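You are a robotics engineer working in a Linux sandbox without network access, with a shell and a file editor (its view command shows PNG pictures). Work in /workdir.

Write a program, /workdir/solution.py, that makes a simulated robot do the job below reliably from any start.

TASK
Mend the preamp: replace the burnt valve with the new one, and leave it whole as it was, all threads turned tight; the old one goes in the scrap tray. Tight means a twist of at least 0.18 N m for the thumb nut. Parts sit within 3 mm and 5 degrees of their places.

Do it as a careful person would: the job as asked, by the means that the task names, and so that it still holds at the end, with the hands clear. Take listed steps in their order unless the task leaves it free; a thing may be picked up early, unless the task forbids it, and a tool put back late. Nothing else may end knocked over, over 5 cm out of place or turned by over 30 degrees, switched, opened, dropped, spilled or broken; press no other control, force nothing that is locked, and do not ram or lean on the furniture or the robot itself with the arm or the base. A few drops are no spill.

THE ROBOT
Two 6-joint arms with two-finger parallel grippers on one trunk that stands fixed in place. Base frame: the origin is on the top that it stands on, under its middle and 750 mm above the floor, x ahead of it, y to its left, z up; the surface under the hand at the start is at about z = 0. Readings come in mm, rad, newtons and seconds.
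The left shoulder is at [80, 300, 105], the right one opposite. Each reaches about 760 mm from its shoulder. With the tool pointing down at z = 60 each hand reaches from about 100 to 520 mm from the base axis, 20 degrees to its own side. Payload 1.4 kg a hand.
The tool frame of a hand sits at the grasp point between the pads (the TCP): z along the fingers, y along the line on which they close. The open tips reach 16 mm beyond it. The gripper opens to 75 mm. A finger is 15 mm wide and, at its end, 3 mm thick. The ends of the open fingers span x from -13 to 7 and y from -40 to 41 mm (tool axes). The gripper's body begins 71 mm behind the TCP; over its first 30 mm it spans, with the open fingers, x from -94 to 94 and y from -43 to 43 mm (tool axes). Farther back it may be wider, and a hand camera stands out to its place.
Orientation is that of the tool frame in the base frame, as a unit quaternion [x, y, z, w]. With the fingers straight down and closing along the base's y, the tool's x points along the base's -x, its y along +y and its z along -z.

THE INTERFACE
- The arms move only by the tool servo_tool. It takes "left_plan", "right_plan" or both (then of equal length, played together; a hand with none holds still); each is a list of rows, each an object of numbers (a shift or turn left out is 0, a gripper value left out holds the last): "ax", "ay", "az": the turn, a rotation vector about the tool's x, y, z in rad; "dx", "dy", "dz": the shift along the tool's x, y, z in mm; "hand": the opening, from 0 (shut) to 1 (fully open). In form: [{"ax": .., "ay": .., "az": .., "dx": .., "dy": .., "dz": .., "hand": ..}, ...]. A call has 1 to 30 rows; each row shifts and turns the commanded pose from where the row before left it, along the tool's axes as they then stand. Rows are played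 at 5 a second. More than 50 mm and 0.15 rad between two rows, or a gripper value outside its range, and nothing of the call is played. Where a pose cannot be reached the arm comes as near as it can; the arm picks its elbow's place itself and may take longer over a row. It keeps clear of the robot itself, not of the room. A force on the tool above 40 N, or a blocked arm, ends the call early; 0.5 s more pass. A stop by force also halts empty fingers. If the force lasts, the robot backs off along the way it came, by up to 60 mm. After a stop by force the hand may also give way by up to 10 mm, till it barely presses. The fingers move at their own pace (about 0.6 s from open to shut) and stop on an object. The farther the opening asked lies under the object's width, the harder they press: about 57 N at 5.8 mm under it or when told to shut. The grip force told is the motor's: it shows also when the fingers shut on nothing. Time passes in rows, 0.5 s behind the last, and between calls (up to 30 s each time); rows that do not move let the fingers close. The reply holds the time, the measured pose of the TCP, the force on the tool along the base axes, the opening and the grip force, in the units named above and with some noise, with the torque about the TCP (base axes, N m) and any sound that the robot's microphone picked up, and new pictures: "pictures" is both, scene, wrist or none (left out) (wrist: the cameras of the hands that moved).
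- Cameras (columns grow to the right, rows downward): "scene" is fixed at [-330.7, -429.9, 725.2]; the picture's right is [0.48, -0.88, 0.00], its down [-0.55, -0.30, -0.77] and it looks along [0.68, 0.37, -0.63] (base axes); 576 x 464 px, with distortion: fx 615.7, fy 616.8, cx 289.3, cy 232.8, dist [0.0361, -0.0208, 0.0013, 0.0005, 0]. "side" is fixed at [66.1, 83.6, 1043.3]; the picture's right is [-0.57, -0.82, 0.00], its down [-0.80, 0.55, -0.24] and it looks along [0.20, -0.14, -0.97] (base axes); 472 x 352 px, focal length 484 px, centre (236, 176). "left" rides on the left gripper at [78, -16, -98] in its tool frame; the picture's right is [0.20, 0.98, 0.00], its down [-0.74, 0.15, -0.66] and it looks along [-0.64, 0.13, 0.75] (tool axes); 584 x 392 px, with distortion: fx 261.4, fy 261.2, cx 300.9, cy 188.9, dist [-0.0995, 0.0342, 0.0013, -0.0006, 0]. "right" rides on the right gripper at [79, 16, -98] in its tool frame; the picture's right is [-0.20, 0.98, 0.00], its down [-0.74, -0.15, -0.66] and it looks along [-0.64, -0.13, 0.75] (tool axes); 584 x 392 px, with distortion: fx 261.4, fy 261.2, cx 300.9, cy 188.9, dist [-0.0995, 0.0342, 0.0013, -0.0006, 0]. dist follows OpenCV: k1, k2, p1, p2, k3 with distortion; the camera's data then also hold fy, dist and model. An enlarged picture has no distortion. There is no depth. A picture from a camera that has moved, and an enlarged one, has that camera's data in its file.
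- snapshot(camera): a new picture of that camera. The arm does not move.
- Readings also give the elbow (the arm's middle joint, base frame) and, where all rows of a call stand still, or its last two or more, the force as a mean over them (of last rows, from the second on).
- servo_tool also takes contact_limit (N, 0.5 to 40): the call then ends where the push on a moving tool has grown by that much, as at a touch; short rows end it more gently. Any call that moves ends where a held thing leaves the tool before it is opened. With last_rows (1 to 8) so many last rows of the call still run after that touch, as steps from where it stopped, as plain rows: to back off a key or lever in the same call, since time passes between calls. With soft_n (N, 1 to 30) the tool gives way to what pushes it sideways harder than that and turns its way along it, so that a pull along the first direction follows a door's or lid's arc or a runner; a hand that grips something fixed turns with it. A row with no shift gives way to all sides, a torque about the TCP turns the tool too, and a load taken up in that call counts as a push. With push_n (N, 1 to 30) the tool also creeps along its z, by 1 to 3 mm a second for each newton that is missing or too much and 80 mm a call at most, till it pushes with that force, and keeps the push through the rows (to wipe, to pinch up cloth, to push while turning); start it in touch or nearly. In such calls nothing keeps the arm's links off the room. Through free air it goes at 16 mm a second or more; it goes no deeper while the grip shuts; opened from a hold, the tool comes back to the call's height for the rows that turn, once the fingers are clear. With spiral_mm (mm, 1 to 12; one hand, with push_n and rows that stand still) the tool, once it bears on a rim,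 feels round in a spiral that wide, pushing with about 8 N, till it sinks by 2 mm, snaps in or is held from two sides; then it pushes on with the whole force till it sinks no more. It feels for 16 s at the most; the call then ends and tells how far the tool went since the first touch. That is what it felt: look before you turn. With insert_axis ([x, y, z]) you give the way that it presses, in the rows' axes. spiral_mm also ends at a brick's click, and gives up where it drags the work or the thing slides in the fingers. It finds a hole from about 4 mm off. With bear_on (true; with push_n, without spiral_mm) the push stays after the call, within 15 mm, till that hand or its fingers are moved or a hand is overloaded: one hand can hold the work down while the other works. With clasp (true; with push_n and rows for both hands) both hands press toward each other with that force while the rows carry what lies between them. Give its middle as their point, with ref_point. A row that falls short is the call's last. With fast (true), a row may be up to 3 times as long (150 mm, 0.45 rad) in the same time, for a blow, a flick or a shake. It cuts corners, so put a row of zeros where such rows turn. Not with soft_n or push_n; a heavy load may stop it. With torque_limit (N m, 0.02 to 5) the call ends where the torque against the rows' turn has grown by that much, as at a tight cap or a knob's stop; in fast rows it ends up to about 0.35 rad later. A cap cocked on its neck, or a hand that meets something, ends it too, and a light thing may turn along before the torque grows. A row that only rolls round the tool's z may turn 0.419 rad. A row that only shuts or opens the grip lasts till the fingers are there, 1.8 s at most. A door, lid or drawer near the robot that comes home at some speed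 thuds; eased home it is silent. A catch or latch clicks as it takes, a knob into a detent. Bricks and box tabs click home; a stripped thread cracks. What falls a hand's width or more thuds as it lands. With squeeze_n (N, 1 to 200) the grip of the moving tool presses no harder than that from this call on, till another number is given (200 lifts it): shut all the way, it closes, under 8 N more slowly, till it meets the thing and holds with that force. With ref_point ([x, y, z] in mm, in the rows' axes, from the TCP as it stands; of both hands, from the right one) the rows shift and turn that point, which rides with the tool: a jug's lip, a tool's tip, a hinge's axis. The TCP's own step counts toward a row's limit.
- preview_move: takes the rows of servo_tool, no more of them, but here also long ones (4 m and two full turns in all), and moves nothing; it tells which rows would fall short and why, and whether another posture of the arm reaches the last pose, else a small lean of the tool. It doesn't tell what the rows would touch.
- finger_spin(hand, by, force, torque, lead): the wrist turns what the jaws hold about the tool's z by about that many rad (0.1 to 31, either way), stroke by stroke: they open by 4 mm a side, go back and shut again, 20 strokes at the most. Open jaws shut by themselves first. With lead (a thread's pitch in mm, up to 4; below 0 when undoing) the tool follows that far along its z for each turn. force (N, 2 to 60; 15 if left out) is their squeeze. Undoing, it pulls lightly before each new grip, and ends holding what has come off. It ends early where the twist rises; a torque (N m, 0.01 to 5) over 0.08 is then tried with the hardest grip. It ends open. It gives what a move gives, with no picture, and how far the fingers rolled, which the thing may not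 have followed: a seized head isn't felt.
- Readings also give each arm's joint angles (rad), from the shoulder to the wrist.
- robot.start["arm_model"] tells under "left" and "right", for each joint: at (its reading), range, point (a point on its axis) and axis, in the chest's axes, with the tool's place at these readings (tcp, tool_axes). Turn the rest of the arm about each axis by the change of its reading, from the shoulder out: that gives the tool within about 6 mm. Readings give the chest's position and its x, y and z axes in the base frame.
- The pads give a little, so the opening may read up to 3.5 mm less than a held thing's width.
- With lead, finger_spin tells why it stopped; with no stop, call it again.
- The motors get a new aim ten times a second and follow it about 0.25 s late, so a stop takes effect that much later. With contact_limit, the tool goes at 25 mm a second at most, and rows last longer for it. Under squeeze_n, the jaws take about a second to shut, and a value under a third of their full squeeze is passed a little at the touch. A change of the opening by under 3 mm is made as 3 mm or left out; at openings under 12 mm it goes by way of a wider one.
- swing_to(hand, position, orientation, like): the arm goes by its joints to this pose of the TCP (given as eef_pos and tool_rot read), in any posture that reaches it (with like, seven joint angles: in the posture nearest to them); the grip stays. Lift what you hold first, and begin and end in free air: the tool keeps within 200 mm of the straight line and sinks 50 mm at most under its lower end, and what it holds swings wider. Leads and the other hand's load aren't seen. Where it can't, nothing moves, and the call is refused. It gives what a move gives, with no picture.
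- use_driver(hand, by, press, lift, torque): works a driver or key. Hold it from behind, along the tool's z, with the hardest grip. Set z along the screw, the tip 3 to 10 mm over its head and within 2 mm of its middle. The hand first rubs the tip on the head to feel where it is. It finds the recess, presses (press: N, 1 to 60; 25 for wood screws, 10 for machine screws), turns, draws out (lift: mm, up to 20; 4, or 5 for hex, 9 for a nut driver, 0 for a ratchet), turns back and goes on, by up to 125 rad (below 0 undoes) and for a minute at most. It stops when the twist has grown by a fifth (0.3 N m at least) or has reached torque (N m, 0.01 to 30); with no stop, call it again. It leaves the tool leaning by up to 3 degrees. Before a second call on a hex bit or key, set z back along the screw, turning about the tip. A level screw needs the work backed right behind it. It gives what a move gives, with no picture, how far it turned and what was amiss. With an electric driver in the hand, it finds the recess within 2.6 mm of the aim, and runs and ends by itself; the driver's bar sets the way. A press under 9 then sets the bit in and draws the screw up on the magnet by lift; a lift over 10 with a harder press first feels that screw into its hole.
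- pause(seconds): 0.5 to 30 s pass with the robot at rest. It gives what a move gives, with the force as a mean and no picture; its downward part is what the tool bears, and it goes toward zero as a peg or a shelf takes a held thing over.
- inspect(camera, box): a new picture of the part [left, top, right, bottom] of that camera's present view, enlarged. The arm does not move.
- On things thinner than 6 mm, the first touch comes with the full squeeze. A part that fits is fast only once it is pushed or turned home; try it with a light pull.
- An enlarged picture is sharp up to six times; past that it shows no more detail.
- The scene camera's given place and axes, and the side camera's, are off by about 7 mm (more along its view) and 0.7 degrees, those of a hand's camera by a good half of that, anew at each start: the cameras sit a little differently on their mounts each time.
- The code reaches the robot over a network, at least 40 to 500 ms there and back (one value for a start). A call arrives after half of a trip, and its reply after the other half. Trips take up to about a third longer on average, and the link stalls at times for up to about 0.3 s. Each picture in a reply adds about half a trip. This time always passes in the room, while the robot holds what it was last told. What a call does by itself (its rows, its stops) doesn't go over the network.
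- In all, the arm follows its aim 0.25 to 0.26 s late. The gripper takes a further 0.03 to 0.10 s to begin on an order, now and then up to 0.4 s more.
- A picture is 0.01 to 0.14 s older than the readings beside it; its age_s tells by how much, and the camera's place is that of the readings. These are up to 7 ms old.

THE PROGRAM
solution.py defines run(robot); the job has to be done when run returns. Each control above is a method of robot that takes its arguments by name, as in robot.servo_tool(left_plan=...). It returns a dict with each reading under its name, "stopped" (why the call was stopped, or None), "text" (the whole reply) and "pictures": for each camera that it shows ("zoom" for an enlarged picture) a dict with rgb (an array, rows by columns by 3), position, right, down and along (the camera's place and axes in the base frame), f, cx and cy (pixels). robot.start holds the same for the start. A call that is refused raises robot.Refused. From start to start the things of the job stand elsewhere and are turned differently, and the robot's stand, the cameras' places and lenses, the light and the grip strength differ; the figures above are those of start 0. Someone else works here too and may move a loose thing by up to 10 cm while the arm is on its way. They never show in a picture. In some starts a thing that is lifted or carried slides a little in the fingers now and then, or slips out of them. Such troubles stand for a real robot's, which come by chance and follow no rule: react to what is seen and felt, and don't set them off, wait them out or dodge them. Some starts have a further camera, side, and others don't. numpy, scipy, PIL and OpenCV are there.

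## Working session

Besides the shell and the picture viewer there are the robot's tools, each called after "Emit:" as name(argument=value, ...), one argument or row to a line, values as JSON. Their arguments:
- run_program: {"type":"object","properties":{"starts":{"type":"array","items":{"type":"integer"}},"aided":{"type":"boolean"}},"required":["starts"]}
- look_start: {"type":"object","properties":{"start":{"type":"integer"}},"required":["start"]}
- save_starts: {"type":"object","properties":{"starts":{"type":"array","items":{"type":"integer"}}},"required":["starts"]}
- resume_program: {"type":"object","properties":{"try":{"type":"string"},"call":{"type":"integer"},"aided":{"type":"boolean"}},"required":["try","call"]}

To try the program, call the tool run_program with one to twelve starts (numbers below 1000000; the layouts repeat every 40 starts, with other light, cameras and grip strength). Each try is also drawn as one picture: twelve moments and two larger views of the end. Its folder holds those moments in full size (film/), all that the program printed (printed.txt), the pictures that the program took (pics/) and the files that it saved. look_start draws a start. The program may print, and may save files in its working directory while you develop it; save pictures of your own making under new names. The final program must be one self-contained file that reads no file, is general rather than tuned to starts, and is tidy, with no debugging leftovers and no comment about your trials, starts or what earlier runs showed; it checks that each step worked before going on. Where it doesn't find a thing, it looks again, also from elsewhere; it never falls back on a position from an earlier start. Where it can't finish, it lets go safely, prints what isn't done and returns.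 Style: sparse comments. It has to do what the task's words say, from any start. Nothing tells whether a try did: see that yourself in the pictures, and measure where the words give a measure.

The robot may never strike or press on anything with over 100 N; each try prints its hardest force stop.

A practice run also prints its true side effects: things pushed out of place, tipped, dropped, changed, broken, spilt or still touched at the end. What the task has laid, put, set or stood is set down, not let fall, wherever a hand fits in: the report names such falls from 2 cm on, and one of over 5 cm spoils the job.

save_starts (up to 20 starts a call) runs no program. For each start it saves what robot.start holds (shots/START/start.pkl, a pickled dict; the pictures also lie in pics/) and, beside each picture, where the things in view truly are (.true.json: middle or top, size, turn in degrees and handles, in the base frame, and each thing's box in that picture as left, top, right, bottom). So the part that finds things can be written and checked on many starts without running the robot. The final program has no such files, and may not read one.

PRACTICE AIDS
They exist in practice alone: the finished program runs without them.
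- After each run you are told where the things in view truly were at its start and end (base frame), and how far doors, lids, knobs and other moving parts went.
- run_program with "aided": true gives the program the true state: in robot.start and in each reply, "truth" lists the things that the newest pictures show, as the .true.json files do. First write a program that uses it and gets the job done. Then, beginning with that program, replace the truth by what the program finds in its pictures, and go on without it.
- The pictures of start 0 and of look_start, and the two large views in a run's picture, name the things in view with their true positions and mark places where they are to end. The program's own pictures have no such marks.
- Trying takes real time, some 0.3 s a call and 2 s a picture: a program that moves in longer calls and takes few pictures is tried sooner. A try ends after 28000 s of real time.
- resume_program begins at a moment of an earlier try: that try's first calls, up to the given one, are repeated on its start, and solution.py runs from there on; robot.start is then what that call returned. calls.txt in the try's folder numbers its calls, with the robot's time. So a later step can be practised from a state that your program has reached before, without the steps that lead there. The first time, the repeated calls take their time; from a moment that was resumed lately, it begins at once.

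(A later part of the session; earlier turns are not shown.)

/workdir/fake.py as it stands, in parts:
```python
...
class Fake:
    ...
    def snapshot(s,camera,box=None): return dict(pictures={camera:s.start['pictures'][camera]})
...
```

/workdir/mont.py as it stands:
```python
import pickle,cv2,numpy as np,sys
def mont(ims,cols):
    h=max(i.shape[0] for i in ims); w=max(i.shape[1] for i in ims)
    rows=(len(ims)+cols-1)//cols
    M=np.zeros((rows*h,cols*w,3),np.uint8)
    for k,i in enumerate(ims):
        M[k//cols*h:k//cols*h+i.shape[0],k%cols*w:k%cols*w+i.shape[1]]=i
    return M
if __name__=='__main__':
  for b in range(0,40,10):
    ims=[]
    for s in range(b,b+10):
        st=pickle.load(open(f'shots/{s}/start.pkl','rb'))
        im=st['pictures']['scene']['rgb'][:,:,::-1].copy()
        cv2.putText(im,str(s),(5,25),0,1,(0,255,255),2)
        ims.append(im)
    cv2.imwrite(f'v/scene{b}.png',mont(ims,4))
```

Emit:
run_program(
  starts=[603,606,609,612,615,618,621,624,627,630,634,637],
)

```text
start 603: the program ran to its end; ended at 1011 s after 428 calls; force stops 0; side effects: none; picture: runs/043_start603/film.png
truly, at the start (base frame, mm): preamp middle [272.0, -189.0, 64.0], turned -111.0 degrees; valve cage middle [286.0, -152.0, 75.0], turned -111.0 degrees; valve middle [295.0, -127.0, 73.0], turned -111.0 degrees; valve middle [308.0, 163.0, 42.0], turned -74.0 degrees; thumb nut middle [308.0, -95.0, 121.0], turned -111.0 degrees; thumb nut middle [264.0, -209.0, 121.0], turned -111.0 degrees; burnt valve middle [277.0, -176.0, 73.0], turned -111.0 degrees; scrap tray inside top [280.0, -422.0, 4.0], turned -90.0 degrees; green plug middle [452.0, 299.0, 7.0], turned -90.0 degrees; red lead middle [334.0, 279.0, 4.0];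 green plug middle [452.0, 259.0, 7.0], turned -90.0 degrees; blue lead middle [334.0, 339.0, 4.0]; yellow lead middle [334.0, 399.0, 4.0]; leaflet middle [544.0, -149.0, 133.0], turned -89.0 degrees; red plug middle [242.0, 299.0, 7.0], turned -90.0 degrees; blue plug middle [242.0, 319.0, 7.0], turned -90.0 degrees
truly, at the end (base frame, mm): preamp middle [271.0, -189.0, 64.0], turned -111.0 degrees; valve cage middle [286.0, -151.0, 75.0], turned -111.0 degrees; valve middle [295.0, -127.0, 73.0], turned -111.0 degrees; valve middle [277.0, -176.0, 73.0], turned -111.0 degrees; thumb nut middle [308.0, -95.0, 121.0], turned -105.0 degrees; thumb nut middle [264.0, -209.0, 121.0], turned -98.0 degrees; burnt valve middle [281.0, -421.0, 19.0], turned 74.0 degrees; scrap tray inside top [280.0, -422.0, 4.0], turned -90.0 degrees; blue plug middle [242.0, 359.0, 7.0], turned -90.0 degrees; blue plug middle [242.0, 319.0, 7.0], turned -90.0 degrees; yellow plug middle [242.0, 379.0, 7.0], turned -90.0 degrees; red plug middle [242.0, 299.0, 7.0], turned -90.0 degrees; blue lead middle [334.0, 339.0, 4.0]; yellow plug middle [242.0, 419.0, 7.0], turned -90.0 degrees; scrap tray middle [280.0, -422.0, 15.0], turned -90.0 degrees; yellow lead middle [334.0, 399.0, 4.0]
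The preamp is mended.

start 606: the program ran to its end; ended at 541 s after 224 calls; force stops 0; side effects: none; picture: runs/043_start606/film.png
truly, at the start (base frame, mm): preamp middle [307.0, -150.0, 64.0], turned -91.0 degrees; valve cage middle [308.0, -110.0, 75.0], turned -91.0 degrees; valve middle [308.0, -84.0, 73.0], turned -91.0 degrees; valve middle [271.0, 208.0, 42.0], turned -107.0 degrees; thumb nut middle [309.0, -49.0, 121.0], turned -91.0 degrees; thumb nut middle [306.0, -171.0, 121.0], turned -91.0 degrees; burnt valve middle [307.0, -136.0, 73.0], turned -91.0 degrees; scrap tray inside top [261.0, -365.0, 4.0], turned -93.0 degrees; green plug middle [452.0, 309.0, 7.0], turned -90.0 degrees; red lead middle [334.0, 329.0, 4.0]; green plug middle [452.0, 349.0, 7.0], turned -90.0 degrees; blue lead middle [334.0, 389.0, 4.0]; red plug middle [242.0, 309.0, 7.0], turned -90.0 degrees; valve holder middle [271.0, 208.0, 10.0], turned -107.0 degrees; green lead middle [545.0, 329.0, 4.0]; red plug middle [242.0, 349.0, 7.0], turned -90.0 degrees
truly, at the end (base frame, mm): preamp middle [307.0, -150.0, 64.0], turned -91.0 degrees; valve cage middle [147.0, 125.0, 39.0], turned -106.0 degrees; valve middle [308.0, -84.0, 73.0], turned -91.0 degrees; valve middle [240.0, 347.0, 27.0], turned -16.0 degrees; thumb nut middle [167.0, -50.0, 8.0], turned -141.0 degrees; thumb nut middle [149.0, -110.0, 8.0], turned -127.0 degrees; burnt valve middle [266.0, -365.0, 19.0], turned 71.0 degrees; scrap tray inside top [261.0, -365.0, 4.0], turned -93.0 degrees; scrap tray middle [261.0, -365.0, 15.0], turned -93.0 degrees; red plug middle [242.0, 353.0, 7.0], turned -92.0 degrees; blue plug middle [242.0, 369.0, 7.0], turned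 -90.0 degrees; red plug middle [242.0, 309.0, 7.0], turned -91.0 degrees; red lead middle [334.0, 329.0, 4.0]; blue plug middle [242.0, 409.0, 7.0], turned -90.0 degrees; blue lead middle [334.0, 389.0, 4.0]; yellow plug middle [242.0, 429.0, 7.0], turned -90.0 degrees
Stopped, because the valve holder cannot be found. Not done: plugging in the new valve; putting the cage back; tightening the second nut; tightening the first nut.

start 609: the program ran to its end; ended at 911 s after 470 calls; force stops 0; side effects: none; picture: runs/043_start609/film.png
truly, at the start (base frame, mm): preamp middle [303.0, -153.0, 64.0], turned -92.0 degrees; valve cage middle [304.0, -113.0, 75.0], turned -92.0 degrees; valve middle [305.0, -87.0, 73.0], turned -92.0 degrees; valve middle [314.0, 215.0, 42.0], turned -98.0 degrees; thumb nut middle [306.0, -52.0, 121.0], turned -92.0 degrees; thumb nut middle [303.0, -174.0, 121.0], turned -92.0 degrees; burnt valve middle [304.0, -139.0, 73.0], turned -92.0 degrees; scrap tray inside top [296.0, -372.0, 4.0], turned -89.0 degrees; green plug middle [452.0, 309.0, 7.0], turned -90.0 degrees; red lead middle [334.0, 329.0, 4.0]; green plug middle [452.0, 349.0, 7.0], turned -90.0 degrees; valve holder middle [314.0, 215.0, 10.0], turned -98.0 degrees; blue lead middle [334.0, 389.0, 4.0]; scrap tray middle [296.0, -372.0, 15.0], turned -89.0 degrees; red plug middle [242.0, 309.0, 7.0], turned -90.0 degrees; green lead middle [545.0, 329.0, 4.0]
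truly, at the end (base frame, mm): preamp middle [303.0, -153.0, 64.0], turned -92.0 degrees; valve cage middle [305.0, -113.0, 75.0], turned -91.0 degrees; valve middle [305.0, -87.0, 73.0], turned -92.0 degrees; valve middle [304.0, -139.0, 73.0], turned -92.0 degrees; thumb nut middle [306.0, -52.0, 121.0], turned 161.0 degrees; thumb nut middle [303.0, -174.0, 121.0], turned -108.0 degrees; burnt valve middle [300.0, -372.0, 19.0], turned 75.0 degrees; scrap tray inside top [296.0, -372.0, 4.0], turned -89.0 degrees; red plug middle [242.0, 349.0, 7.0], turned -90.0 degrees; blue plug middle [242.0, 369.0, 7.0], turned -90.0 degrees; red plug middle [242.0, 309.0, 7.0], turned -90.0 degrees; scrap tray middle [296.0, -372.0, 15.0], turned -89.0 degrees; blue plug middle [242.0, 409.0, 7.0], turned -90.0 degrees; red lead middle [334.0, 329.0, 4.0]; blue lead middle [334.0, 389.0, 4.0]; yellow plug middle [242.0, 429.0, 7.0], turned -90.0 degrees
The preamp is mended.

start 612: the program ran to its end; ended at 951 s after 468 calls; force stops 0; side effects: none; picture: runs/043_start612/film.png
truly, at the start (base frame, mm): preamp middle [268.0, -144.0, 64.0], turned -103.0 degrees; valve cage middle [277.0, -105.0, 75.0], turned -103.0 degrees; valve middle [283.0, -80.0, 73.0], turned -103.0 degrees; valve middle [319.0, 206.0, 42.0], turned -56.0 degrees; thumb nut middle [291.0, -46.0, 121.0], turned -103.0 degrees; thumb nut middle [263.0, -165.0, 121.0], turned -103.0 degrees; burnt valve middle [271.0, -131.0, 73.0], turned -103.0 degrees; scrap tray inside top [292.0, -378.0, 4.0], turned -91.0 degrees; green plug middle [452.0, 309.0, 7.0], turned -90.0 degrees; red lead middle [334.0, 329.0, 4.0]; green plug middle [452.0, 349.0, 7.0],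 turned -90.0 degrees; blue lead middle [334.0, 389.0, 4.0]; valve holder middle [319.0, 206.0, 10.0], turned -56.0 degrees; scrap tray middle [292.0, -378.0, 15.0], turned -91.0 degrees; red plug middle [242.0, 309.0, 7.0], turned -90.0 degrees; green lead middle [545.0, 329.0, 4.0]
truly, at the end (base frame, mm): preamp middle [267.0, -144.0, 64.0], turned -103.0 degrees; valve cage middle [277.0, -106.0, 75.0], turned -103.0 degrees; valve middle [283.0, -80.0, 73.0], turned -103.0 degrees; valve middle [271.0, -130.0, 73.0], turned -103.0 degrees; thumb nut middle [291.0, -46.0, 121.0], turned 117.0 degrees; thumb nut middle [263.0, -165.0, 121.0], turned -95.0 degrees; burnt valve middle [295.0, -379.0, 19.0], turned -75.0 degrees; scrap tray inside top [292.0, -378.0, 4.0], turned -91.0 degrees; red plug middle [242.0, 349.0, 7.0], turned -90.0 degrees; blue plug middle [242.0, 369.0, 7.0], turned -90.0 degrees; red plug middle [242.0, 309.0, 7.0], turned -90.0 degrees; scrap tray middle [292.0, -378.0, 15.0], turned -91.0 degrees; blue plug middle [242.0, 409.0, 7.0], turned -90.0 degrees; red lead middle [334.0, 329.0, 4.0]; blue lead middle [334.0, 389.0, 4.0]; yellow plug middle [242.0, 429.0, 7.0], turned -90.0 degrees
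The preamp is mended.

start 615: the program ran to its end; ended at 1016 s after 473 calls; force stops 0; side effects: none; picture: runs/043_start615/film.png
truly, at the start (base frame, mm): preamp middle [297.0, -139.0, 64.0], turned -102.0 degrees; valve cage middle [306.0, -99.0, 75.0], turned -102.0 degrees; valve middle [311.0, -74.0, 73.0], turned -102.0 degrees; valve middle [310.0, 223.0, 42.0], turned -88.0 degrees; thumb nut middle [319.0, -40.0, 121.0], turned -102.0 degrees; thumb nut middle [292.0, -159.0, 121.0], turned -102.0 degrees; burnt valve middle [300.0, -125.0, 73.0], turned -102.0 degrees; scrap tray inside top [282.0, -365.0, 4.0], turned -91.0 degrees; green plug middle [452.0, 309.0, 7.0], turned -90.0 degrees; red lead middle [334.0, 329.0, 4.0]; green plug middle [452.0, 349.0, 7.0], turned -90.0 degrees; valve holder middle [310.0, 223.0, 10.0], turned -88.0 degrees; blue lead middle [334.0, 389.0, 4.0]; scrap tray middle [282.0, -365.0, 15.0], turned -91.0 degrees; red plug middle [242.0, 309.0, 7.0], turned -90.0 degrees; green lead middle [545.0, 329.0, 4.0]
truly, at the end (base frame, mm): preamp middle [297.0, -138.0, 64.0], turned -102.0 degrees; valve cage middle [306.0, -99.0, 75.0], turned -102.0 degrees; valve middle [311.0, -74.0, 73.0], turned -102.0 degrees; valve middle [300.0, -125.0, 73.0], turned -102.0 degrees; thumb nut middle [319.0, -40.0, 121.0], turned 64.0 degrees; thumb nut middle [292.0, -159.0, 121.0], turned -81.0 degrees; burnt valve middle [286.0, -364.0, 19.0], turned 74.0 degrees; scrap tray inside top [282.0, -365.0, 4.0], turned -91.0 degrees; red plug middle [242.0, 349.0, 7.0], turned -90.0 degrees; scrap tray middle [282.0, -365.0, 15.0], turned -91.0 degrees; red plug middle [242.0, 309.0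, 7.0], turned -90.0 degrees; blue plug middle [242.0, 369.0, 7.0], turned -90.0 degrees; red lead middle [334.0, 329.0, 4.0]; blue plug middle [242.0, 409.0, 7.0], turned -90.0 degrees; blue lead middle [334.0, 389.0, 4.0]; yellow plug middle [242.0, 429.0, 7.0], turned -90.0 degrees
The preamp is mended.

start 618: the program ran to its end; ended at 914 s after 461 calls; force stops 0; side effects: none; picture: runs/043_start618/film.png
truly, at the start (base frame, mm): preamp middle [258.0, -150.0, 64.0], turned -95.0 degrees; valve cage middle [261.0, -110.0, 75.0], turned -95.0 degrees; valve middle [263.0, -85.0, 73.0], turned -95.0 degrees; valve middle [318.0, 233.0, 42.0], turned -96.0 degrees; thumb nut middle [266.0, -50.0, 121.0], turned -95.0 degrees; thumb nut middle [256.0, -171.0, 121.0], turned -95.0 degrees; burnt valve middle [259.0, -136.0, 73.0], turned -95.0 degrees; scrap tray inside top [300.0, -368.0, 4.0], turned -90.0 degrees; green plug middle [452.0, 309.0, 7.0], turned -90.0 degrees; red lead middle [334.0, 329.0, 4.0]; green plug middle [452.0, 349.0, 7.0], turned -90.0 degrees; valve holder middle [318.0, 233.0, 10.0], turned -96.0 degrees; blue lead middle [334.0, 389.0, 4.0]; scrap tray middle [300.0, -368.0, 15.0], turned -90.0 degrees; red plug middle [242.0, 309.0, 7.0], turned -90.0 degrees; green lead middle [545.0, 329.0, 4.0]
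truly, at the end (base frame, mm): preamp middle [258.0, -150.0, 64.0], turned -95.0 degrees; valve cage middle [262.0, -110.0, 75.0], turned -95.0 degrees; valve middle [263.0, -84.0, 73.0], turned -95.0 degrees; valve middle [259.0, -136.0, 73.0], turned -95.0 degrees; thumb nut middle [266.0, -50.0, 121.0], turned 113.0 degrees; thumb nut middle [256.0, -171.0, 121.0], turned -85.0 degrees; burnt valve middle [304.0, -368.0, 19.0], turned 75.0 degrees; scrap tray inside top [300.0, -368.0, 4.0], turned -90.0 degrees; red plug middle [242.0, 349.0, 7.0], turned -90.0 degrees; blue plug middle [242.0, 369.0, 7.0], turned -90.0 degrees; red plug middle [242.0, 309.0, 7.0], turned -90.0 degrees; scrap tray middle [300.0, -368.0, 15.0], turned -90.0 degrees; blue plug middle [242.0, 409.0, 7.0], turned -90.0 degrees; yellow plug middle [242.0, 429.0, 7.0], turned -90.0 degrees; red lead middle [334.0, 329.0, 4.0]; blue lead middle [334.0, 389.0, 4.0]
The preamp is mended.

start 621: the program ran to its end; ended at 848 s after 443 calls; force stops 0; side effects: none; picture: runs/043_start621/film.png
truly, at the start (base frame, mm): preamp middle [263.0, -155.0, 64.0], turned -94.0 degrees; valve cage middle [266.0, -115.0, 75.0], turned -94.0 degrees; valve middle [267.0, -90.0, 73.0], turned -94.0 degrees; valve middle [283.0, 202.0, 42.0], turned -97.0 degrees; thumb nut middle [270.0, -55.0, 121.0], turned -94.0 degrees; thumb nut middle [262.0, -176.0, 121.0], turned -94.0 degrees; burnt valve middle [264.0, -141.0, 73.0], turned -94.0 degrees; scrap tray inside top [305.0, -370.0, 4.0], turned -90.0 degrees; green plug middle [452.0, 309.0, 7.0], turned -90.0 degrees; red lead middle [334.0, 329.0, 4.0]; green plug middle [452.0, 349.0, 7.0], turned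 -90.0 degrees; blue lead middle [334.0, 389.0, 4.0]; scrap tray middle [305.0, -370.0, 15.0], turned -90.0 degrees; valve holder middle [283.0, 202.0, 10.0], turned -97.0 degrees; red plug middle [242.0, 309.0, 7.0], turned -90.0 degrees; green lead middle [545.0, 329.0, 4.0]
truly, at the end (base frame, mm): preamp middle [263.0, -155.0, 64.0], turned -94.0 degrees; valve cage middle [266.0, -116.0, 75.0], turned -93.0 degrees; valve middle [267.0, -89.0, 73.0], turned -94.0 degrees; valve middle [264.0, -141.0, 73.0], turned -93.0 degrees; thumb nut middle [270.0, -55.0, 121.0], turned -81.0 degrees; thumb nut middle [261.0, -176.0, 121.0], turned -84.0 degrees; burnt valve middle [309.0, -370.0, 19.0], turned 75.0 degrees; scrap tray inside top [305.0, -370.0, 4.0], turned -90.0 degrees; red plug middle [242.0, 349.0, 7.0], turned -90.0 degrees; blue plug middle [242.0, 369.0, 7.0], turned -90.0 degrees; red plug middle [242.0, 309.0, 7.0], turned -90.0 degrees; scrap tray middle [305.0, -370.0, 15.0], turned -90.0 degrees; blue plug middle [242.0, 409.0, 7.0], turned -90.0 degrees; red lead middle [334.0, 329.0, 4.0]; yellow plug middle [242.0, 429.0, 7.0], turned -90.0 degrees; blue lead middle [334.0, 389.0, 4.0]
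The preamp is mended.

start 624: the program ran to its end; ended at 983 s after 495 calls; force stops 0; side effects: none; picture: runs/043_start624/film.png
truly, at the start (base frame, mm): preamp middle [247.0, -145.0, 64.0], turned -97.0 degrees; valve cage middle [252.0, -106.0, 75.0], turned -97.0 degrees; valve middle [255.0, -80.0, 73.0], turned -97.0 degrees; valve middle [287.0, 193.0, 42.0], turned -62.0 degrees; thumb nut middle [259.0, -45.0, 121.0], turned -97.0 degrees; thumb nut middle [244.0, -166.0, 121.0], turned -97.0 degrees; burnt valve middle [248.0, -131.0, 73.0], turned -97.0 degrees; scrap tray inside top [310.0, -376.0, 4.0], turned -92.0 degrees; green plug middle [452.0, 309.0, 7.0], turned -90.0 degrees; red lead middle [334.0, 329.0, 4.0]; green plug middle [452.0, 349.0, 7.0], turned -90.0 degrees; blue lead middle [334.0, 389.0, 4.0]; scrap tray middle [310.0, -376.0, 15.0], turned -92.0 degrees; valve holder middle [287.0, 193.0, 10.0], turned -62.0 degrees; red plug middle [242.0, 309.0, 7.0], turned -90.0 degrees; red plug middle [242.0, 349.0, 7.0], turned -90.0 degrees
truly, at the end (base frame, mm): preamp middle [246.0, -145.0, 64.0], turned -97.0 degrees; valve cage middle [252.0, -106.0, 75.0], turned -97.0 degrees; valve middle [255.0, -80.0, 73.0], turned -97.0 degrees; valve middle [248.0, -131.0, 73.0], turned -97.0 degrees; thumb nut middle [259.0, -45.0, 121.0], turned -87.0 degrees; thumb nut middle [244.0, -166.0, 121.0], turned -88.0 degrees; burnt valve middle [314.0, -376.0, 19.0], turned 73.0 degrees; scrap tray inside top [310.0, -376.0, 4.0], turned -92.0 degrees; red plug middle [242.0, 349.0, 7.0], turned -90.0 degrees; red plug middle [242.0, 309.0, 7.0], turned -90.0 degrees; blue plug middle [242.0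, 369.0, 7.0], turned -90.0 degrees; scrap tray middle [310.0, -376.0, 15.0], turned -92.0 degrees; blue plug middle [242.0, 409.0, 7.0], turned -90.0 degrees; red lead middle [334.0, 329.0, 4.0]; yellow plug middle [242.0, 429.0, 7.0], turned -90.0 degrees; blue lead middle [334.0, 389.0, 4.0]
The preamp is mended.

start 627: the program ran to its end; ended at 808 s after 431 calls; force stops 0; side effects: none; picture: runs/043_start627/film.png
truly, at the start (base frame, mm): preamp middle [256.0, -142.0, 64.0], turned -93.0 degrees; valve cage middle [259.0, -102.0, 75.0], turned -93.0 degrees; valve middle [281.0, 239.0, 42.0], turned -78.0 degrees; thumb nut middle [262.0, -41.0, 121.0], turned -93.0 degrees; thumb nut middle [255.0, -163.0, 121.0], turned -93.0 degrees; scrap tray inside top [262.0, -364.0, 4.0], turned -100.0 degrees; green plug middle [452.0, 309.0, 7.0], turned -90.0 degrees; red lead middle [334.0, 329.0, 4.0]; green plug middle [452.0, 349.0, 7.0], turned -90.0 degrees; blue lead middle [334.0, 389.0, 4.0]; valve holder middle [281.0, 239.0, 10.0], turned -78.0 degrees; red plug middle [242.0, 309.0, 7.0], turned -90.0 degrees; green lead middle [545.0, 329.0, 4.0]; scrap tray middle [262.0, -364.0, 15.0], turned -100.0 degrees; red plug middle [242.0, 349.0, 7.0], turned -90.0 degrees; blue plug middle [242.0, 369.0, 7.0], turned -90.0 degrees
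truly, at the end (base frame, mm): preamp middle [256.0, -142.0, 64.0], turned -93.0 degrees; valve cage middle [259.0, -101.0, 75.0], turned -93.0 degrees; valve middle [260.0, -76.0, 73.0], turned -93.0 degrees; valve middle [257.0, -128.0, 73.0], turned -93.0 degrees; thumb nut middle [262.0, -41.0, 121.0], turned -83.0 degrees; thumb nut middle [255.0, -163.0, 121.0], turned -88.0 degrees; burnt valve middle [267.0, -356.0, 19.0], turned 74.0 degrees; scrap tray inside top [262.0, -364.0, 4.0], turned -100.0 degrees; red plug middle [242.0, 349.0, 7.0], turned -90.0 degrees; blue plug middle [242.0, 369.0, 7.0], turned -90.0 degrees; scrap tray middle [262.0, -364.0, 15.0], turned -100.0 degrees; red plug middle [242.0, 309.0, 7.0], turned -90.0 degrees; blue plug middle [242.0, 409.0, 7.0], turned -90.0 degrees; red lead middle [334.0, 329.0, 4.0]; blue lead middle [334.0, 389.0, 4.0]; valve holder middle [280.0, 239.0, 10.0], turned -78.0 degrees
The preamp is mended.

start 630: the program ran to its end; ended at 980 s after 481 calls; force stops 0; side effects: none; picture: runs/043_start630/film.png
truly, at the start (base frame, mm): preamp middle [289.0, -138.0, 64.0], turned -102.0 degrees; valve cage middle [298.0, -99.0, 75.0], turned -102.0 degrees; valve middle [303.0, -74.0, 73.0], turned -102.0 degrees; valve middle [283.0, 193.0, 42.0], turned -64.0 degrees; thumb nut middle [310.0, -39.0, 121.0], turned -102.0 degrees; thumb nut middle [285.0, -159.0, 121.0], turned -102.0 degrees; burnt valve middle [292.0, -125.0, 73.0], turned -102.0 degrees; scrap tray inside top [316.0, -365.0, 4.0], turned -92.0 degrees; green plug middle [452.0, 309.0, 7.0], turned -90.0 degrees; red lead middle [334.0, 329.0, 4.0]; green plug middle [452.0, 349.0, 7.0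], turned -90.0 degrees; scrap tray middle [316.0, -365.0, 15.0], turned -92.0 degrees; blue lead middle [334.0, 389.0, 4.0]; red plug middle [242.0, 309.0, 7.0], turned -90.0 degrees; valve holder middle [283.0, 193.0, 10.0], turned -64.0 degrees; green lead middle [545.0, 329.0, 4.0]
truly, at the end (base frame, mm): preamp middle [289.0, -138.0, 64.0], turned -102.0 degrees; valve cage middle [298.0, -100.0, 75.0], turned -101.0 degrees; valve middle [303.0, -73.0, 73.0], turned -102.0 degrees; valve middle [292.0, -124.0, 73.0], turned -101.0 degrees; thumb nut middle [310.0, -39.0, 121.0], turned -56.0 degrees; thumb nut middle [285.0, -159.0, 121.0], turned -101.0 degrees; burnt valve middle [320.0, -363.0, 19.0], turned 73.0 degrees; scrap tray inside top [316.0, -365.0, 4.0], turned -92.0 degrees; red plug middle [242.0, 349.0, 7.0], turned -90.0 degrees; blue plug middle [242.0, 369.0, 7.0], turned -90.0 degrees; red plug middle [242.0, 309.0, 7.0], turned -90.0 degrees; scrap tray middle [316.0, -365.0, 15.0], turned -92.0 degrees; red lead middle [334.0, 329.0, 4.0]; blue lead middle [334.0, 389.0, 4.0]; white plug middle [242.0, -461.0, 7.0], turned -90.0 degrees; valve holder middle [283.0, 193.0, 10.0], turned -64.0 degrees
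The preamp is mended.

start 634: the program ran to its end; ended at 999 s after 473 calls; force stops 0; side effects: none; picture: runs/043_start634/film.png
truly, at the start (base frame, mm): preamp middle [244.0, -140.0, 64.0], turned -103.0 degrees; valve cage middle [253.0, -101.0, 75.0], turned -103.0 degrees; valve middle [259.0, -76.0, 73.0], turned -103.0 degrees; valve middle [290.0, 238.0, 42.0], turned -88.0 degrees; thumb nut middle [267.0, -42.0, 121.0], turned -103.0 degrees; thumb nut middle [239.0, -160.0, 121.0], turned -103.0 degrees; burnt valve middle [247.0, -126.0, 73.0], turned -103.0 degrees; green plug middle [452.0, 309.0, 7.0], turned -90.0 degrees; red lead middle [334.0, 329.0, 4.0]; green plug middle [452.0, 349.0, 7.0], turned -90.0 degrees; blue lead middle [334.0, 389.0, 4.0]; valve holder middle [290.0, 238.0, 10.0], turned -88.0 degrees; scrap tray middle [296.0, -373.0, 15.0], turned -88.0 degrees; red plug middle [242.0, 309.0, 7.0], turned -90.0 degrees; green lead middle [545.0, 329.0, 4.0]; red plug middle [242.0, 349.0, 7.0], turned -90.0 degrees
truly, at the end (base frame, mm): preamp middle [244.0, -140.0, 64.0], turned -103.0 degrees; valve cage middle [254.0, -100.0, 75.0], turned -103.0 degrees; valve middle [259.0, -76.0, 73.0], turned -103.0 degrees; valve middle [247.0, -126.0, 73.0], turned -104.0 degrees; thumb nut middle [267.0, -42.0, 121.0], turned -93.0 degrees; thumb nut middle [239.0, -160.0, 121.0], turned -129.0 degrees; burnt valve middle [299.0, -374.0, 19.0], turned 76.0 degrees; scrap tray inside top [296.0, -373.0, 4.0], turned -88.0 degrees; red plug middle [242.0, 349.0, 7.0], turned -90.0 degrees; blue plug middle [242.0, 369.0, 7.0], turned -90.0 degrees; red plug middle [242.0, 309.0, 7.0],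 turned -90.0 degrees; scrap tray middle [296.0, -373.0, 15.0], turned -88.0 degrees; blue plug middle [242.0, 409.0, 7.0], turned -90.0 degrees; red lead middle [334.0, 329.0, 4.0]; yellow plug middle [242.0, 429.0, 7.0], turned -90.0 degrees; blue lead middle [334.0, 389.0, 4.0]
The preamp is mended.

start 637: the program ran to its end; ended at 954 s after 480 calls; force stops 0; side effects: none; picture: runs/043_start637/film.png
truly, at the start (base frame, mm): preamp middle [233.0, -149.0, 64.0], turned -84.0 degrees; valve cage middle [229.0, -110.0, 75.0], turned -84.0 degrees; valve middle [278.0, 232.0, 42.0], turned -67.0 degrees; thumb nut middle [222.0, -49.0, 121.0], turned -84.0 degrees; thumb nut middle [236.0, -170.0, 121.0], turned -84.0 degrees; scrap tray inside top [312.0, -371.0, 4.0], turned -86.0 degrees; green plug middle [452.0, 309.0, 7.0], turned -90.0 degrees; red lead middle [334.0, 329.0, 4.0]; green plug middle [452.0, 349.0, 7.0], turned -90.0 degrees; blue lead middle [334.0, 389.0, 4.0]; scrap tray middle [312.0, -371.0, 15.0], turned -86.0 degrees; valve holder middle [278.0, 232.0, 10.0], turned -67.0 degrees; red plug middle [242.0, 309.0, 7.0], turned -90.0 degrees; green lead middle [545.0, 329.0, 4.0]; red plug middle [242.0, 349.0, 7.0], turned -90.0 degrees; blue plug middle [242.0, 369.0, 7.0], turned -90.0 degrees
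truly, at the end (base frame, mm): preamp middle [233.0, -149.0, 64.0], turned -84.0 degrees; valve cage middle [230.0, -110.0, 75.0], turned -84.0 degrees; valve middle [226.0, -84.0, 73.0], turned -84.0 degrees; valve middle [232.0, -135.0, 73.0], turned -82.0 degrees; thumb nut middle [222.0, -49.0, 121.0], turned -72.0 degrees; thumb nut middle [236.0, -170.0, 121.0], turned -135.0 degrees; burnt valve middle [314.0, -370.0, 19.0], turned 78.0 degrees; scrap tray inside top [312.0, -371.0, 4.0], turned -86.0 degrees; red plug middle [242.0, 349.0, 7.0], turned -90.0 degrees; blue plug middle [242.0, 369.0, 7.0], turned -90.0 degrees; red plug middle [242.0, 309.0, 7.0], turned -90.0 degrees; scrap tray middle [312.0, -371.0, 15.0], turned -86.0 degrees; blue plug middle [242.0, 409.0, 7.0], turned -90.0 degrees; red lead middle [334.0, 329.0, 4.0]; yellow plug middle [242.0, 429.0, 7.0], turned -90.0 degrees; blue lead middle [334.0, 389.0, 4.0]
The preamp is mended.
```

View /workdir/runs/043_start606/film.png

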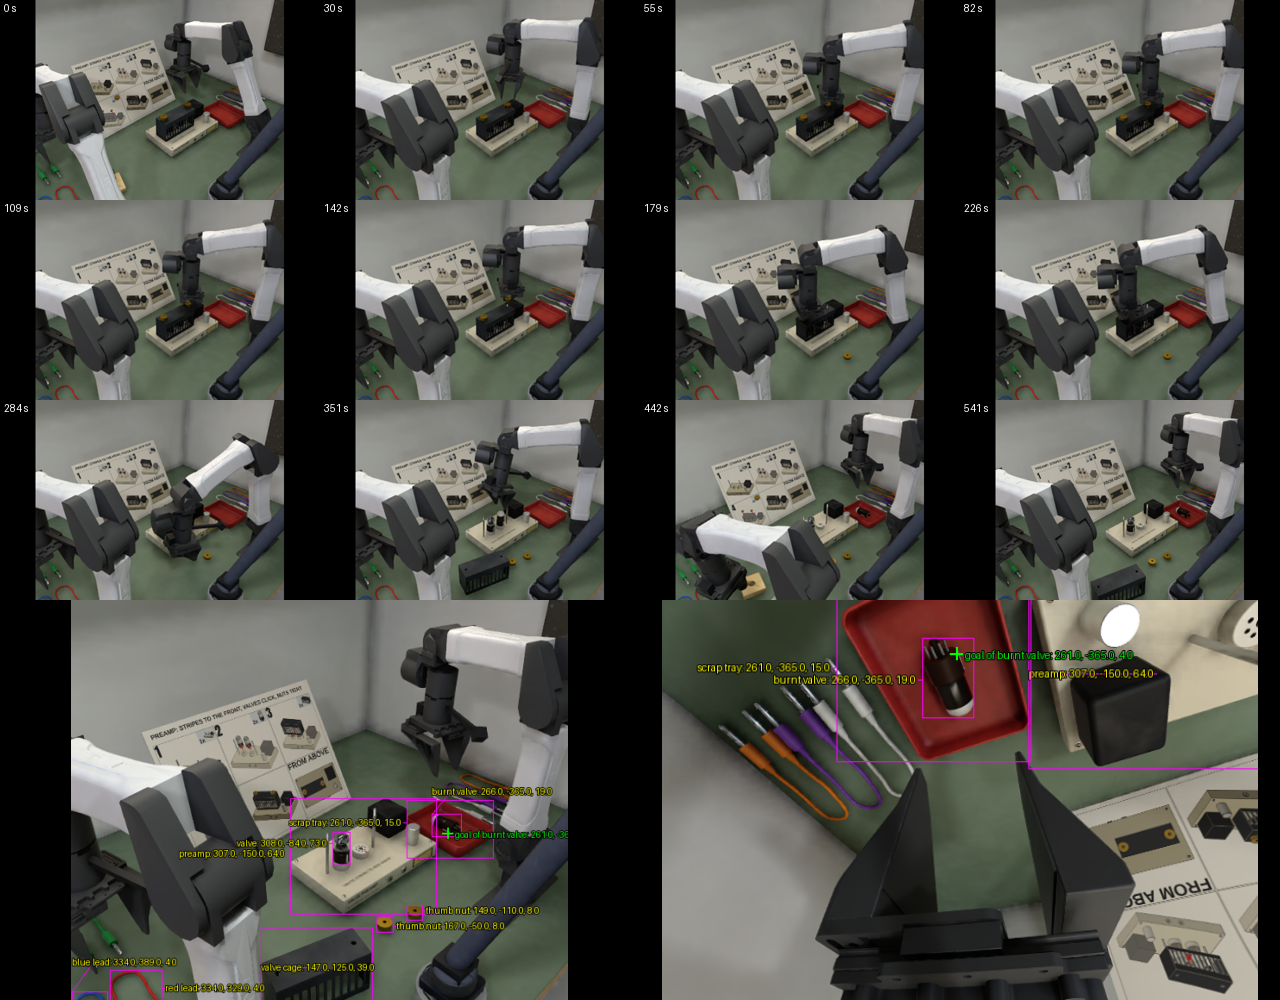

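```bash
cd /workdir && cat al.py; ls runs/043_start606; ls runs/043_start606/pics | tail -50 | tr '\n' ' '; sed -n 165,230p runs/043_start606/calls.txt | cut -c1-170
```

```text
"""al.py run from to cols scale: montage of a final-build try's pictures by call number"""
import sys,glob,cv2,numpy as np
from mont import mont
def table(run):
    calls=[l.split() for l in open(f'runs/{run}/calls.txt')]
    shots=[(int(c[0]),float(c[1])) for c in calls if c and c[0].isdigit() and c[3] in('snapshot','inspect')]
    fs=[f for f in sorted(glob.glob(f'runs/{run}/pics/*.png')) if not f.split('/')[-1].startswith('000')]
    assert len(fs)==len(shots),(len(fs),len(shots))
    return {c:(t,f) for (c,t),f in zip(shots,fs)}
if __name__=='__main__':
    run,a,b,cols,sc=sys.argv[1],int(sys.argv[2]),int(sys.argv[3]),int(sys.argv[4]),float(sys.argv[5])
    ims=[]
    for c,(t,f) in table(run).items():
        if a<=c<=b:
            im=cv2.imread(f);im=cv2.resize(((im/255)**.7*255).astype(np.uint8),(int(584*sc),int(392*sc)),interpolation=cv2.INTER_AREA)
            cv2.putText(im,f'{c} {t:.0f}s',(5,16),0,.5,(0,255,255),1);ims.append(im)
    cv2.imwrite('v/a.png',mont(ims,cols))
calls.txt
film
film.png
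pics
printed.txt
solution.py
193_right.json 193_right.png 194_zoom.json 194_zoom.png 202_right.json 202_right.png 205_left.json 205_left.png 206_zoom.json 206_zoom.png 208_left.json 208_left.png 209_zoom.json 209_zoom.png 212_left.json 212_left.png 215_left.json 215_left.png 218_zoom.json 218_zoom.png 222_left.json 222_left.png 225_left.json 225_left.png 226_zoom.json 226_zoom.png 231_left.json 231_left.png 232_zoom.json 232_zoom.png 240_left.json 240_left.png 245_left.json 245_left.png 248_left.json 248_left.png 250_left.json 250_left.png 252_left.json 252_left.png 254_left.json 254_left.png 256_left.json 256_left.png 258_left.json 258_left.png 261_left.json 261_left.png 263_left.json 263_left.png 165 396.2 s servo_tool
166 399.4 s servo_tool
167 399.8 s snapshot
168 402.9 s inspect
169 410.6 s servo_tool
170 411.0 s snapshot
171 411.9 s inspect
172 417.4 s servo_tool
173 417.8 s snapshot
174 419.5 s servo_tool
175 421.9 s servo_tool
176 422.3 s snapshot
177 428.2 s servo_tool
178 430.1 s servo_tool
179 430.6 s inspect
180 435.2 s servo_tool
181 442.1 s servo_tool
182 442.6 s snapshot
183 444.6 s servo_tool
184 446.2 s servo_tool
185 446.6 s snapshot
186 447.4 s inspect
187 451.2 s servo_tool
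188 454.6 s servo_tool
189 457.9 s servo_tool
190 461.3 s servo_tool
191 461.7 s snapshot
192 462.4 s inspect
193 467.1 s servo_tool
194 468.9 s servo_tool
195 470.0 s servo_tool
196 471.3 s servo_tool
197 473.3 s servo_tool
198 477.1 s servo_tool
199 477.5 s snapshot
200 483.6 s servo_tool
201 484.7 s servo_tool
202 486.7 s servo_tool
203 489.5 s servo_tool
204 489.9 s snapshot
205 494.6 s servo_tool
206 495.0 s snapshot
207 499.9 s servo_tool
208 500.4 s snapshot
209 504.4 s servo_tool
210 504.8 s snapshot
211 509.4 s servo_tool
212 509.9 s snapshot
213 515.3 s servo_tool
214 515.7 s snapshot
215 520.2 s servo_tool
216 520.6 s snapshot
217 524.6 s servo_tool
218 525.1 s snapshot
219 531.1 s servo_tool
220 531.6 s snapshot
221 534.4 s servo_tool
222 535.6 s servo_tool
223 536.9 s servo_tool
224 540.7 s servo_tool
```

```bash
cd /workdir && python3 al.py 043_start606 167 224 4 0.62
```

```text
(no output)
```

View /workdir/v/a.png

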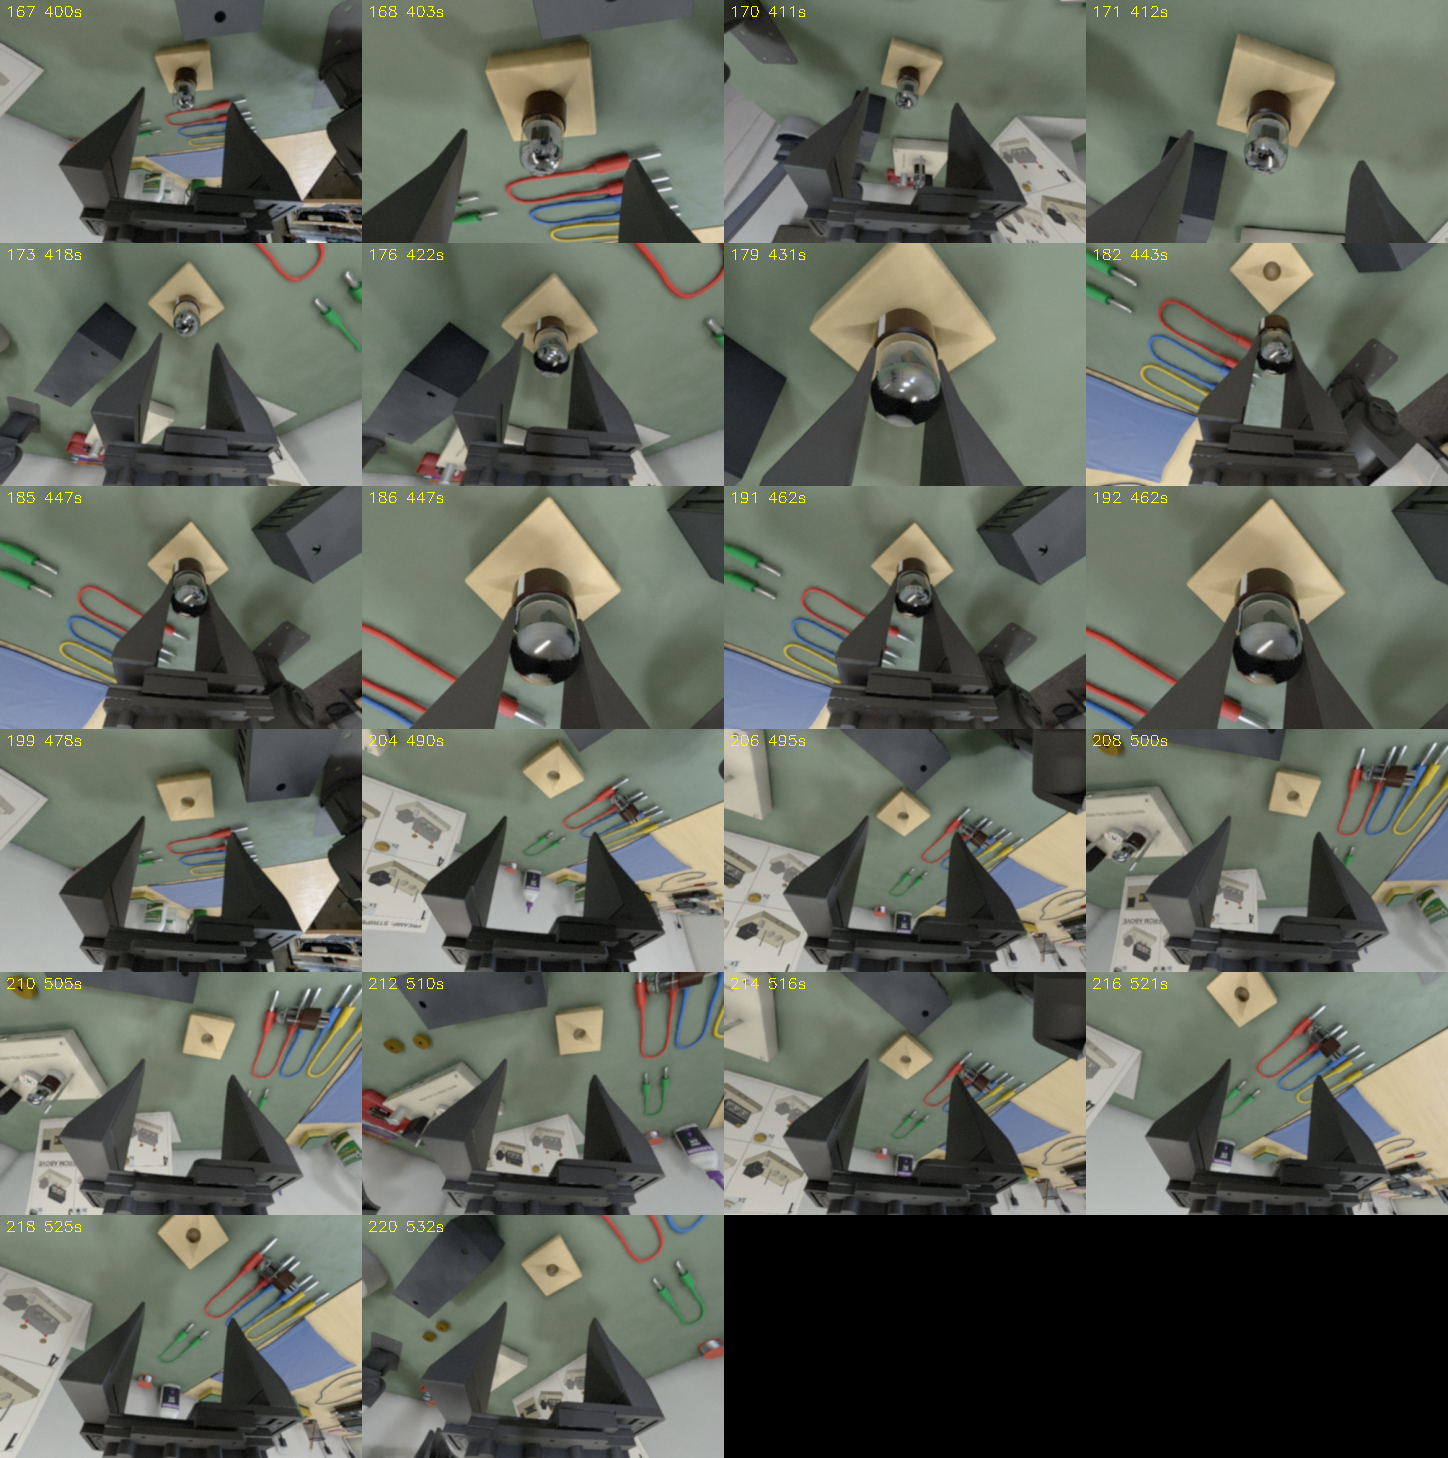

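```bash
cd /workdir && cat > solution.py <<'EOF'
def run(robot):
    s = robot.start
    print({k: s[k] for k in ('left_eef_pos', 'left_tool_rot', 'left_width', 'left_contact_force', 'left_finger_force') if k in s})
    print(s.get('text', '')[:300])
    r = robot.snapshot(camera='left')
    robot.snapshot(camera='scene')
    for t in r.get('truth', []):
        if 'valve' in str(t)[:60]:
            print(t)
EOF
```

```text
(no output)
```

Emit:
resume_program(
  try="043_start606",
  call=194,
  aided=true,
)

```text
start 606: the program ran to its end; ended at 470 s after 2 calls; force stops 0; side effects: valve new is still touched; picture: runs/044_start606/film.png
truly, at the start (base frame, mm): preamp middle [307.0, -150.0, 64.0], turned -91.0 degrees; valve cage middle [308.0, -110.0, 75.0], turned -91.0 degrees; valve middle [308.0, -84.0, 73.0], turned -91.0 degrees; valve middle [271.0, 208.0, 42.0], turned -107.0 degrees; thumb nut middle [309.0, -49.0, 121.0], turned -91.0 degrees; thumb nut middle [306.0, -171.0, 121.0], turned -91.0 degrees; burnt valve middle [307.0, -136.0, 73.0], turned -91.0 degrees; scrap tray inside top [261.0, -365.0, 4.0], turned -93.0 degrees; green plug middle [452.0, 309.0, 7.0], turned -90.0 degrees; red lead middle [334.0, 329.0, 4.0]; green plug middle [452.0, 349.0, 7.0], turned -90.0 degrees; blue lead middle [334.0, 389.0, 4.0]; red plug middle [242.0, 309.0, 7.0], turned -90.0 degrees; valve holder middle [271.0, 208.0, 10.0], turned -107.0 degrees; green lead middle [545.0, 329.0, 4.0]; red plug middle [242.0, 349.0, 7.0], turned -90.0 degrees
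truly, at the end (base frame, mm): preamp middle [307.0, -150.0, 64.0], turned -91.0 degrees; valve cage middle [181.0, 69.0, 39.0], turned -106.0 degrees; valve middle [308.0, -84.0, 73.0], turned -91.0 degrees; valve middle [271.0, 210.0, 52.0], turned 72.0 degrees; thumb nut middle [167.0, -50.0, 8.0], turned -141.0 degrees; thumb nut middle [149.0, -110.0, 8.0], turned -127.0 degrees; burnt valve middle [266.0, -365.0, 19.0], turned 71.0 degrees; scrap tray inside top [261.0, -365.0, 4.0], turned -93.0 degrees; valve holder middle [271.0, 208.0, 10.0], turned -107.0 degrees; red plug middle [242.0, 309.0, 7.0], turned -90.0 degrees; red lead middle [334.0, 329.0, 4.0]; red plug middle [242.0, 349.0, 7.0], turned -90.0 degrees; scrap tray middle [261.0, -365.0, 15.0], turned -93.0 degrees; blue plug middle [242.0, 369.0, 7.0], turned -90.0 degrees; white plug middle [242.0, -461.0, 7.0], turned -90.0 degrees; blue lead middle [334.0, 389.0, 4.0]
{'left_eef_pos': [264.8, 207.8, 75.4], 'left_tool_rot': [0.793, -0.592, 0.139, 0.044], 'left_width': 26.9, 'left_contact_force': [-0.2, 0.5, 3.6], 'left_finger_force': 34.4}
t: 468.9
left_eef_pos: [264.8, 207.8, 75.4]
left_tool_rot: [0.793, -0.592, 0.139, 0.044]
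left_contact_force: [-0.2, 0.5, 3.6]
left_ft_torque: [0.03, 0.04, -0.03]
left_width: 26.9
left_finger_force: 34.4
left_joint angles: [0.075, -0.456, 0.0, 2.452, 0.953, 1.347, 1.957]
left_elbow: [-35.9, 306.9, 34
{'name': 'valve cage', 'centre': [181.0, 69.0, 39.0], 'size': [150.0, 56.0, 78.0], 'yaw': -106.0, 'tilt': 0, 'foot_top_z': [0.0, 78.0]}
{'name': 'valve', 'centre': [308.0, -84.0, 73.0], 'size': [32.0, 32.0, 72.0], 'yaw': -91.0, 'tilt': 0, 'foot_top_z': [38.0, 109.0]}
{'name': 'valve', 'centre': [270.0, 210.0, 52.0], 'size': [32.0, 32.0, 72.0], 'yaw': 72.0, 'tilt': 14, 'foot_top_z': [12.0, 91.0]}
{'name': 'burnt valve', 'centre': [266.0, -365.0, 19.0], 'size': [32.0, 32.0, 72.0], 'yaw': 71.0, 'tilt': 93, 'foot_top_z': [-1.0, 40.0]}
{'name': 'valve holder', 'centre': [271.0, 208.0, 10.0], 'size': [70.0, 70.0, 20.0], 'yaw': -107.0, 'tilt': 0, 'foot_top_z': [0.0, 20.0]}
```

Emit:
resume_program(
  try="043_start606",
  call=197,
  aided=true,
)

```text
start 606: the program ran to its end; ended at 475 s after 2 calls; force stops 0; side effects: none; picture: runs/045_start606/film.png
truly, at the start (base frame, mm): preamp middle [307.0, -150.0, 64.0], turned -91.0 degrees; valve cage middle [308.0, -110.0, 75.0], turned -91.0 degrees; valve middle [308.0, -84.0, 73.0], turned -91.0 degrees; valve middle [271.0, 208.0, 42.0], turned -107.0 degrees; thumb nut middle [309.0, -49.0, 121.0], turned -91.0 degrees; thumb nut middle [306.0, -171.0, 121.0], turned -91.0 degrees; burnt valve middle [307.0, -136.0, 73.0], turned -91.0 degrees; scrap tray inside top [261.0, -365.0, 4.0], turned -93.0 degrees; green plug middle [452.0, 309.0, 7.0], turned -90.0 degrees; red lead middle [334.0, 329.0, 4.0]; green plug middle [452.0, 349.0, 7.0], turned -90.0 degrees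; blue lead middle [334.0, 389.0, 4.0]; red plug middle [242.0, 309.0, 7.0], turned -90.0 degrees; valve holder middle [271.0, 208.0, 10.0], turned -107.0 degrees; green lead middle [545.0, 329.0, 4.0]; red plug middle [242.0, 349.0, 7.0], turned -90.0 degrees
truly, at the end (base frame, mm): preamp middle [307.0, -150.0, 64.0], turned -91.0 degrees; valve cage middle [181.0, 69.0, 39.0], turned -106.0 degrees; valve middle [308.0, -84.0, 73.0], turned -91.0 degrees; valve middle [240.0, 347.0, 27.0], turned -16.0 degrees; thumb nut middle [167.0, -50.0, 8.0], turned -141.0 degrees; thumb nut middle [149.0, -110.0, 8.0], turned -127.0 degrees; burnt valve middle [266.0, -365.0, 19.0], turned 71.0 degrees; scrap tray inside top [261.0, -365.0, 4.0], turned -93.0 degrees; valve holder middle [271.0, 208.0, 10.0], turned -107.0 degrees; red plug middle [242.0, 309.0, 7.0], turned -91.0 degrees; scrap tray middle [261.0, -365.0, 15.0], turned -93.0 degrees; red lead middle [334.0, 329.0, 4.0]; red plug middle [242.0, 353.0, 7.0], turned -92.0 degrees; blue plug middle [242.0, 369.0, 7.0], turned -90.0 degrees; white plug middle [242.0, -461.0, 7.0], turned -90.0 degrees; blue lead middle [334.0, 389.0, 4.0]
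{'left_eef_pos': [265.5, 208.2, 116.1], 'left_tool_rot': [0.793, -0.59, 0.144, 0.041], 'left_width': 45.9, 'left_contact_force': [0.4, -0.2, 0.0], 'left_finger_force': 0.0}
t: 473.3
left_eef_pos: [265.5, 208.2, 116.1]
left_tool_rot: [0.793, -0.59, 0.144, 0.041]
left_contact_force: [0.4, -0.2, 0.0]
left_ft_torque: [0.02, -0.04, -0.04]
left_width: 45.9
left_finger_force: 0.0
left_joint angles: [0.073, -0.483, 0.0, 2.307, 1.114, 1.349, 1.958]
left_elbow: [-41.9, 307.9, 33
{'name': 'valve cage', 'centre': [181.0, 69.0, 39.0], 'size': [150.0, 56.0, 78.0], 'yaw': -106.0, 'tilt': 0, 'foot_top_z': [0.0, 78.0]}
{'name': 'valve', 'centre': [308.0, -84.0, 73.0], 'size': [32.0, 32.0, 72.0], 'yaw': -91.0, 'tilt': 0, 'foot_top_z': [38.0, 109.0]}
{'name': 'valve', 'centre': [240.0, 347.0, 27.0], 'size': [32.0, 32.0, 72.0], 'yaw': -16.0, 'tilt': 120, 'foot_top_z': [-10.0, 64.0]}
{'name': 'burnt valve', 'centre': [266.0, -365.0, 19.0], 'size': [32.0, 32.0, 72.0], 'yaw': 71.0, 'tilt': 93, 'foot_top_z': [-1.0, 40.0]}
{'name': 'valve holder', 'centre': [271.0, 208.0, 10.0], 'size': [70.0, 70.0, 20.0], 'yaw': -107.0, 'tilt': 0, 'foot_top_z': [0.0, 20.0]}
```

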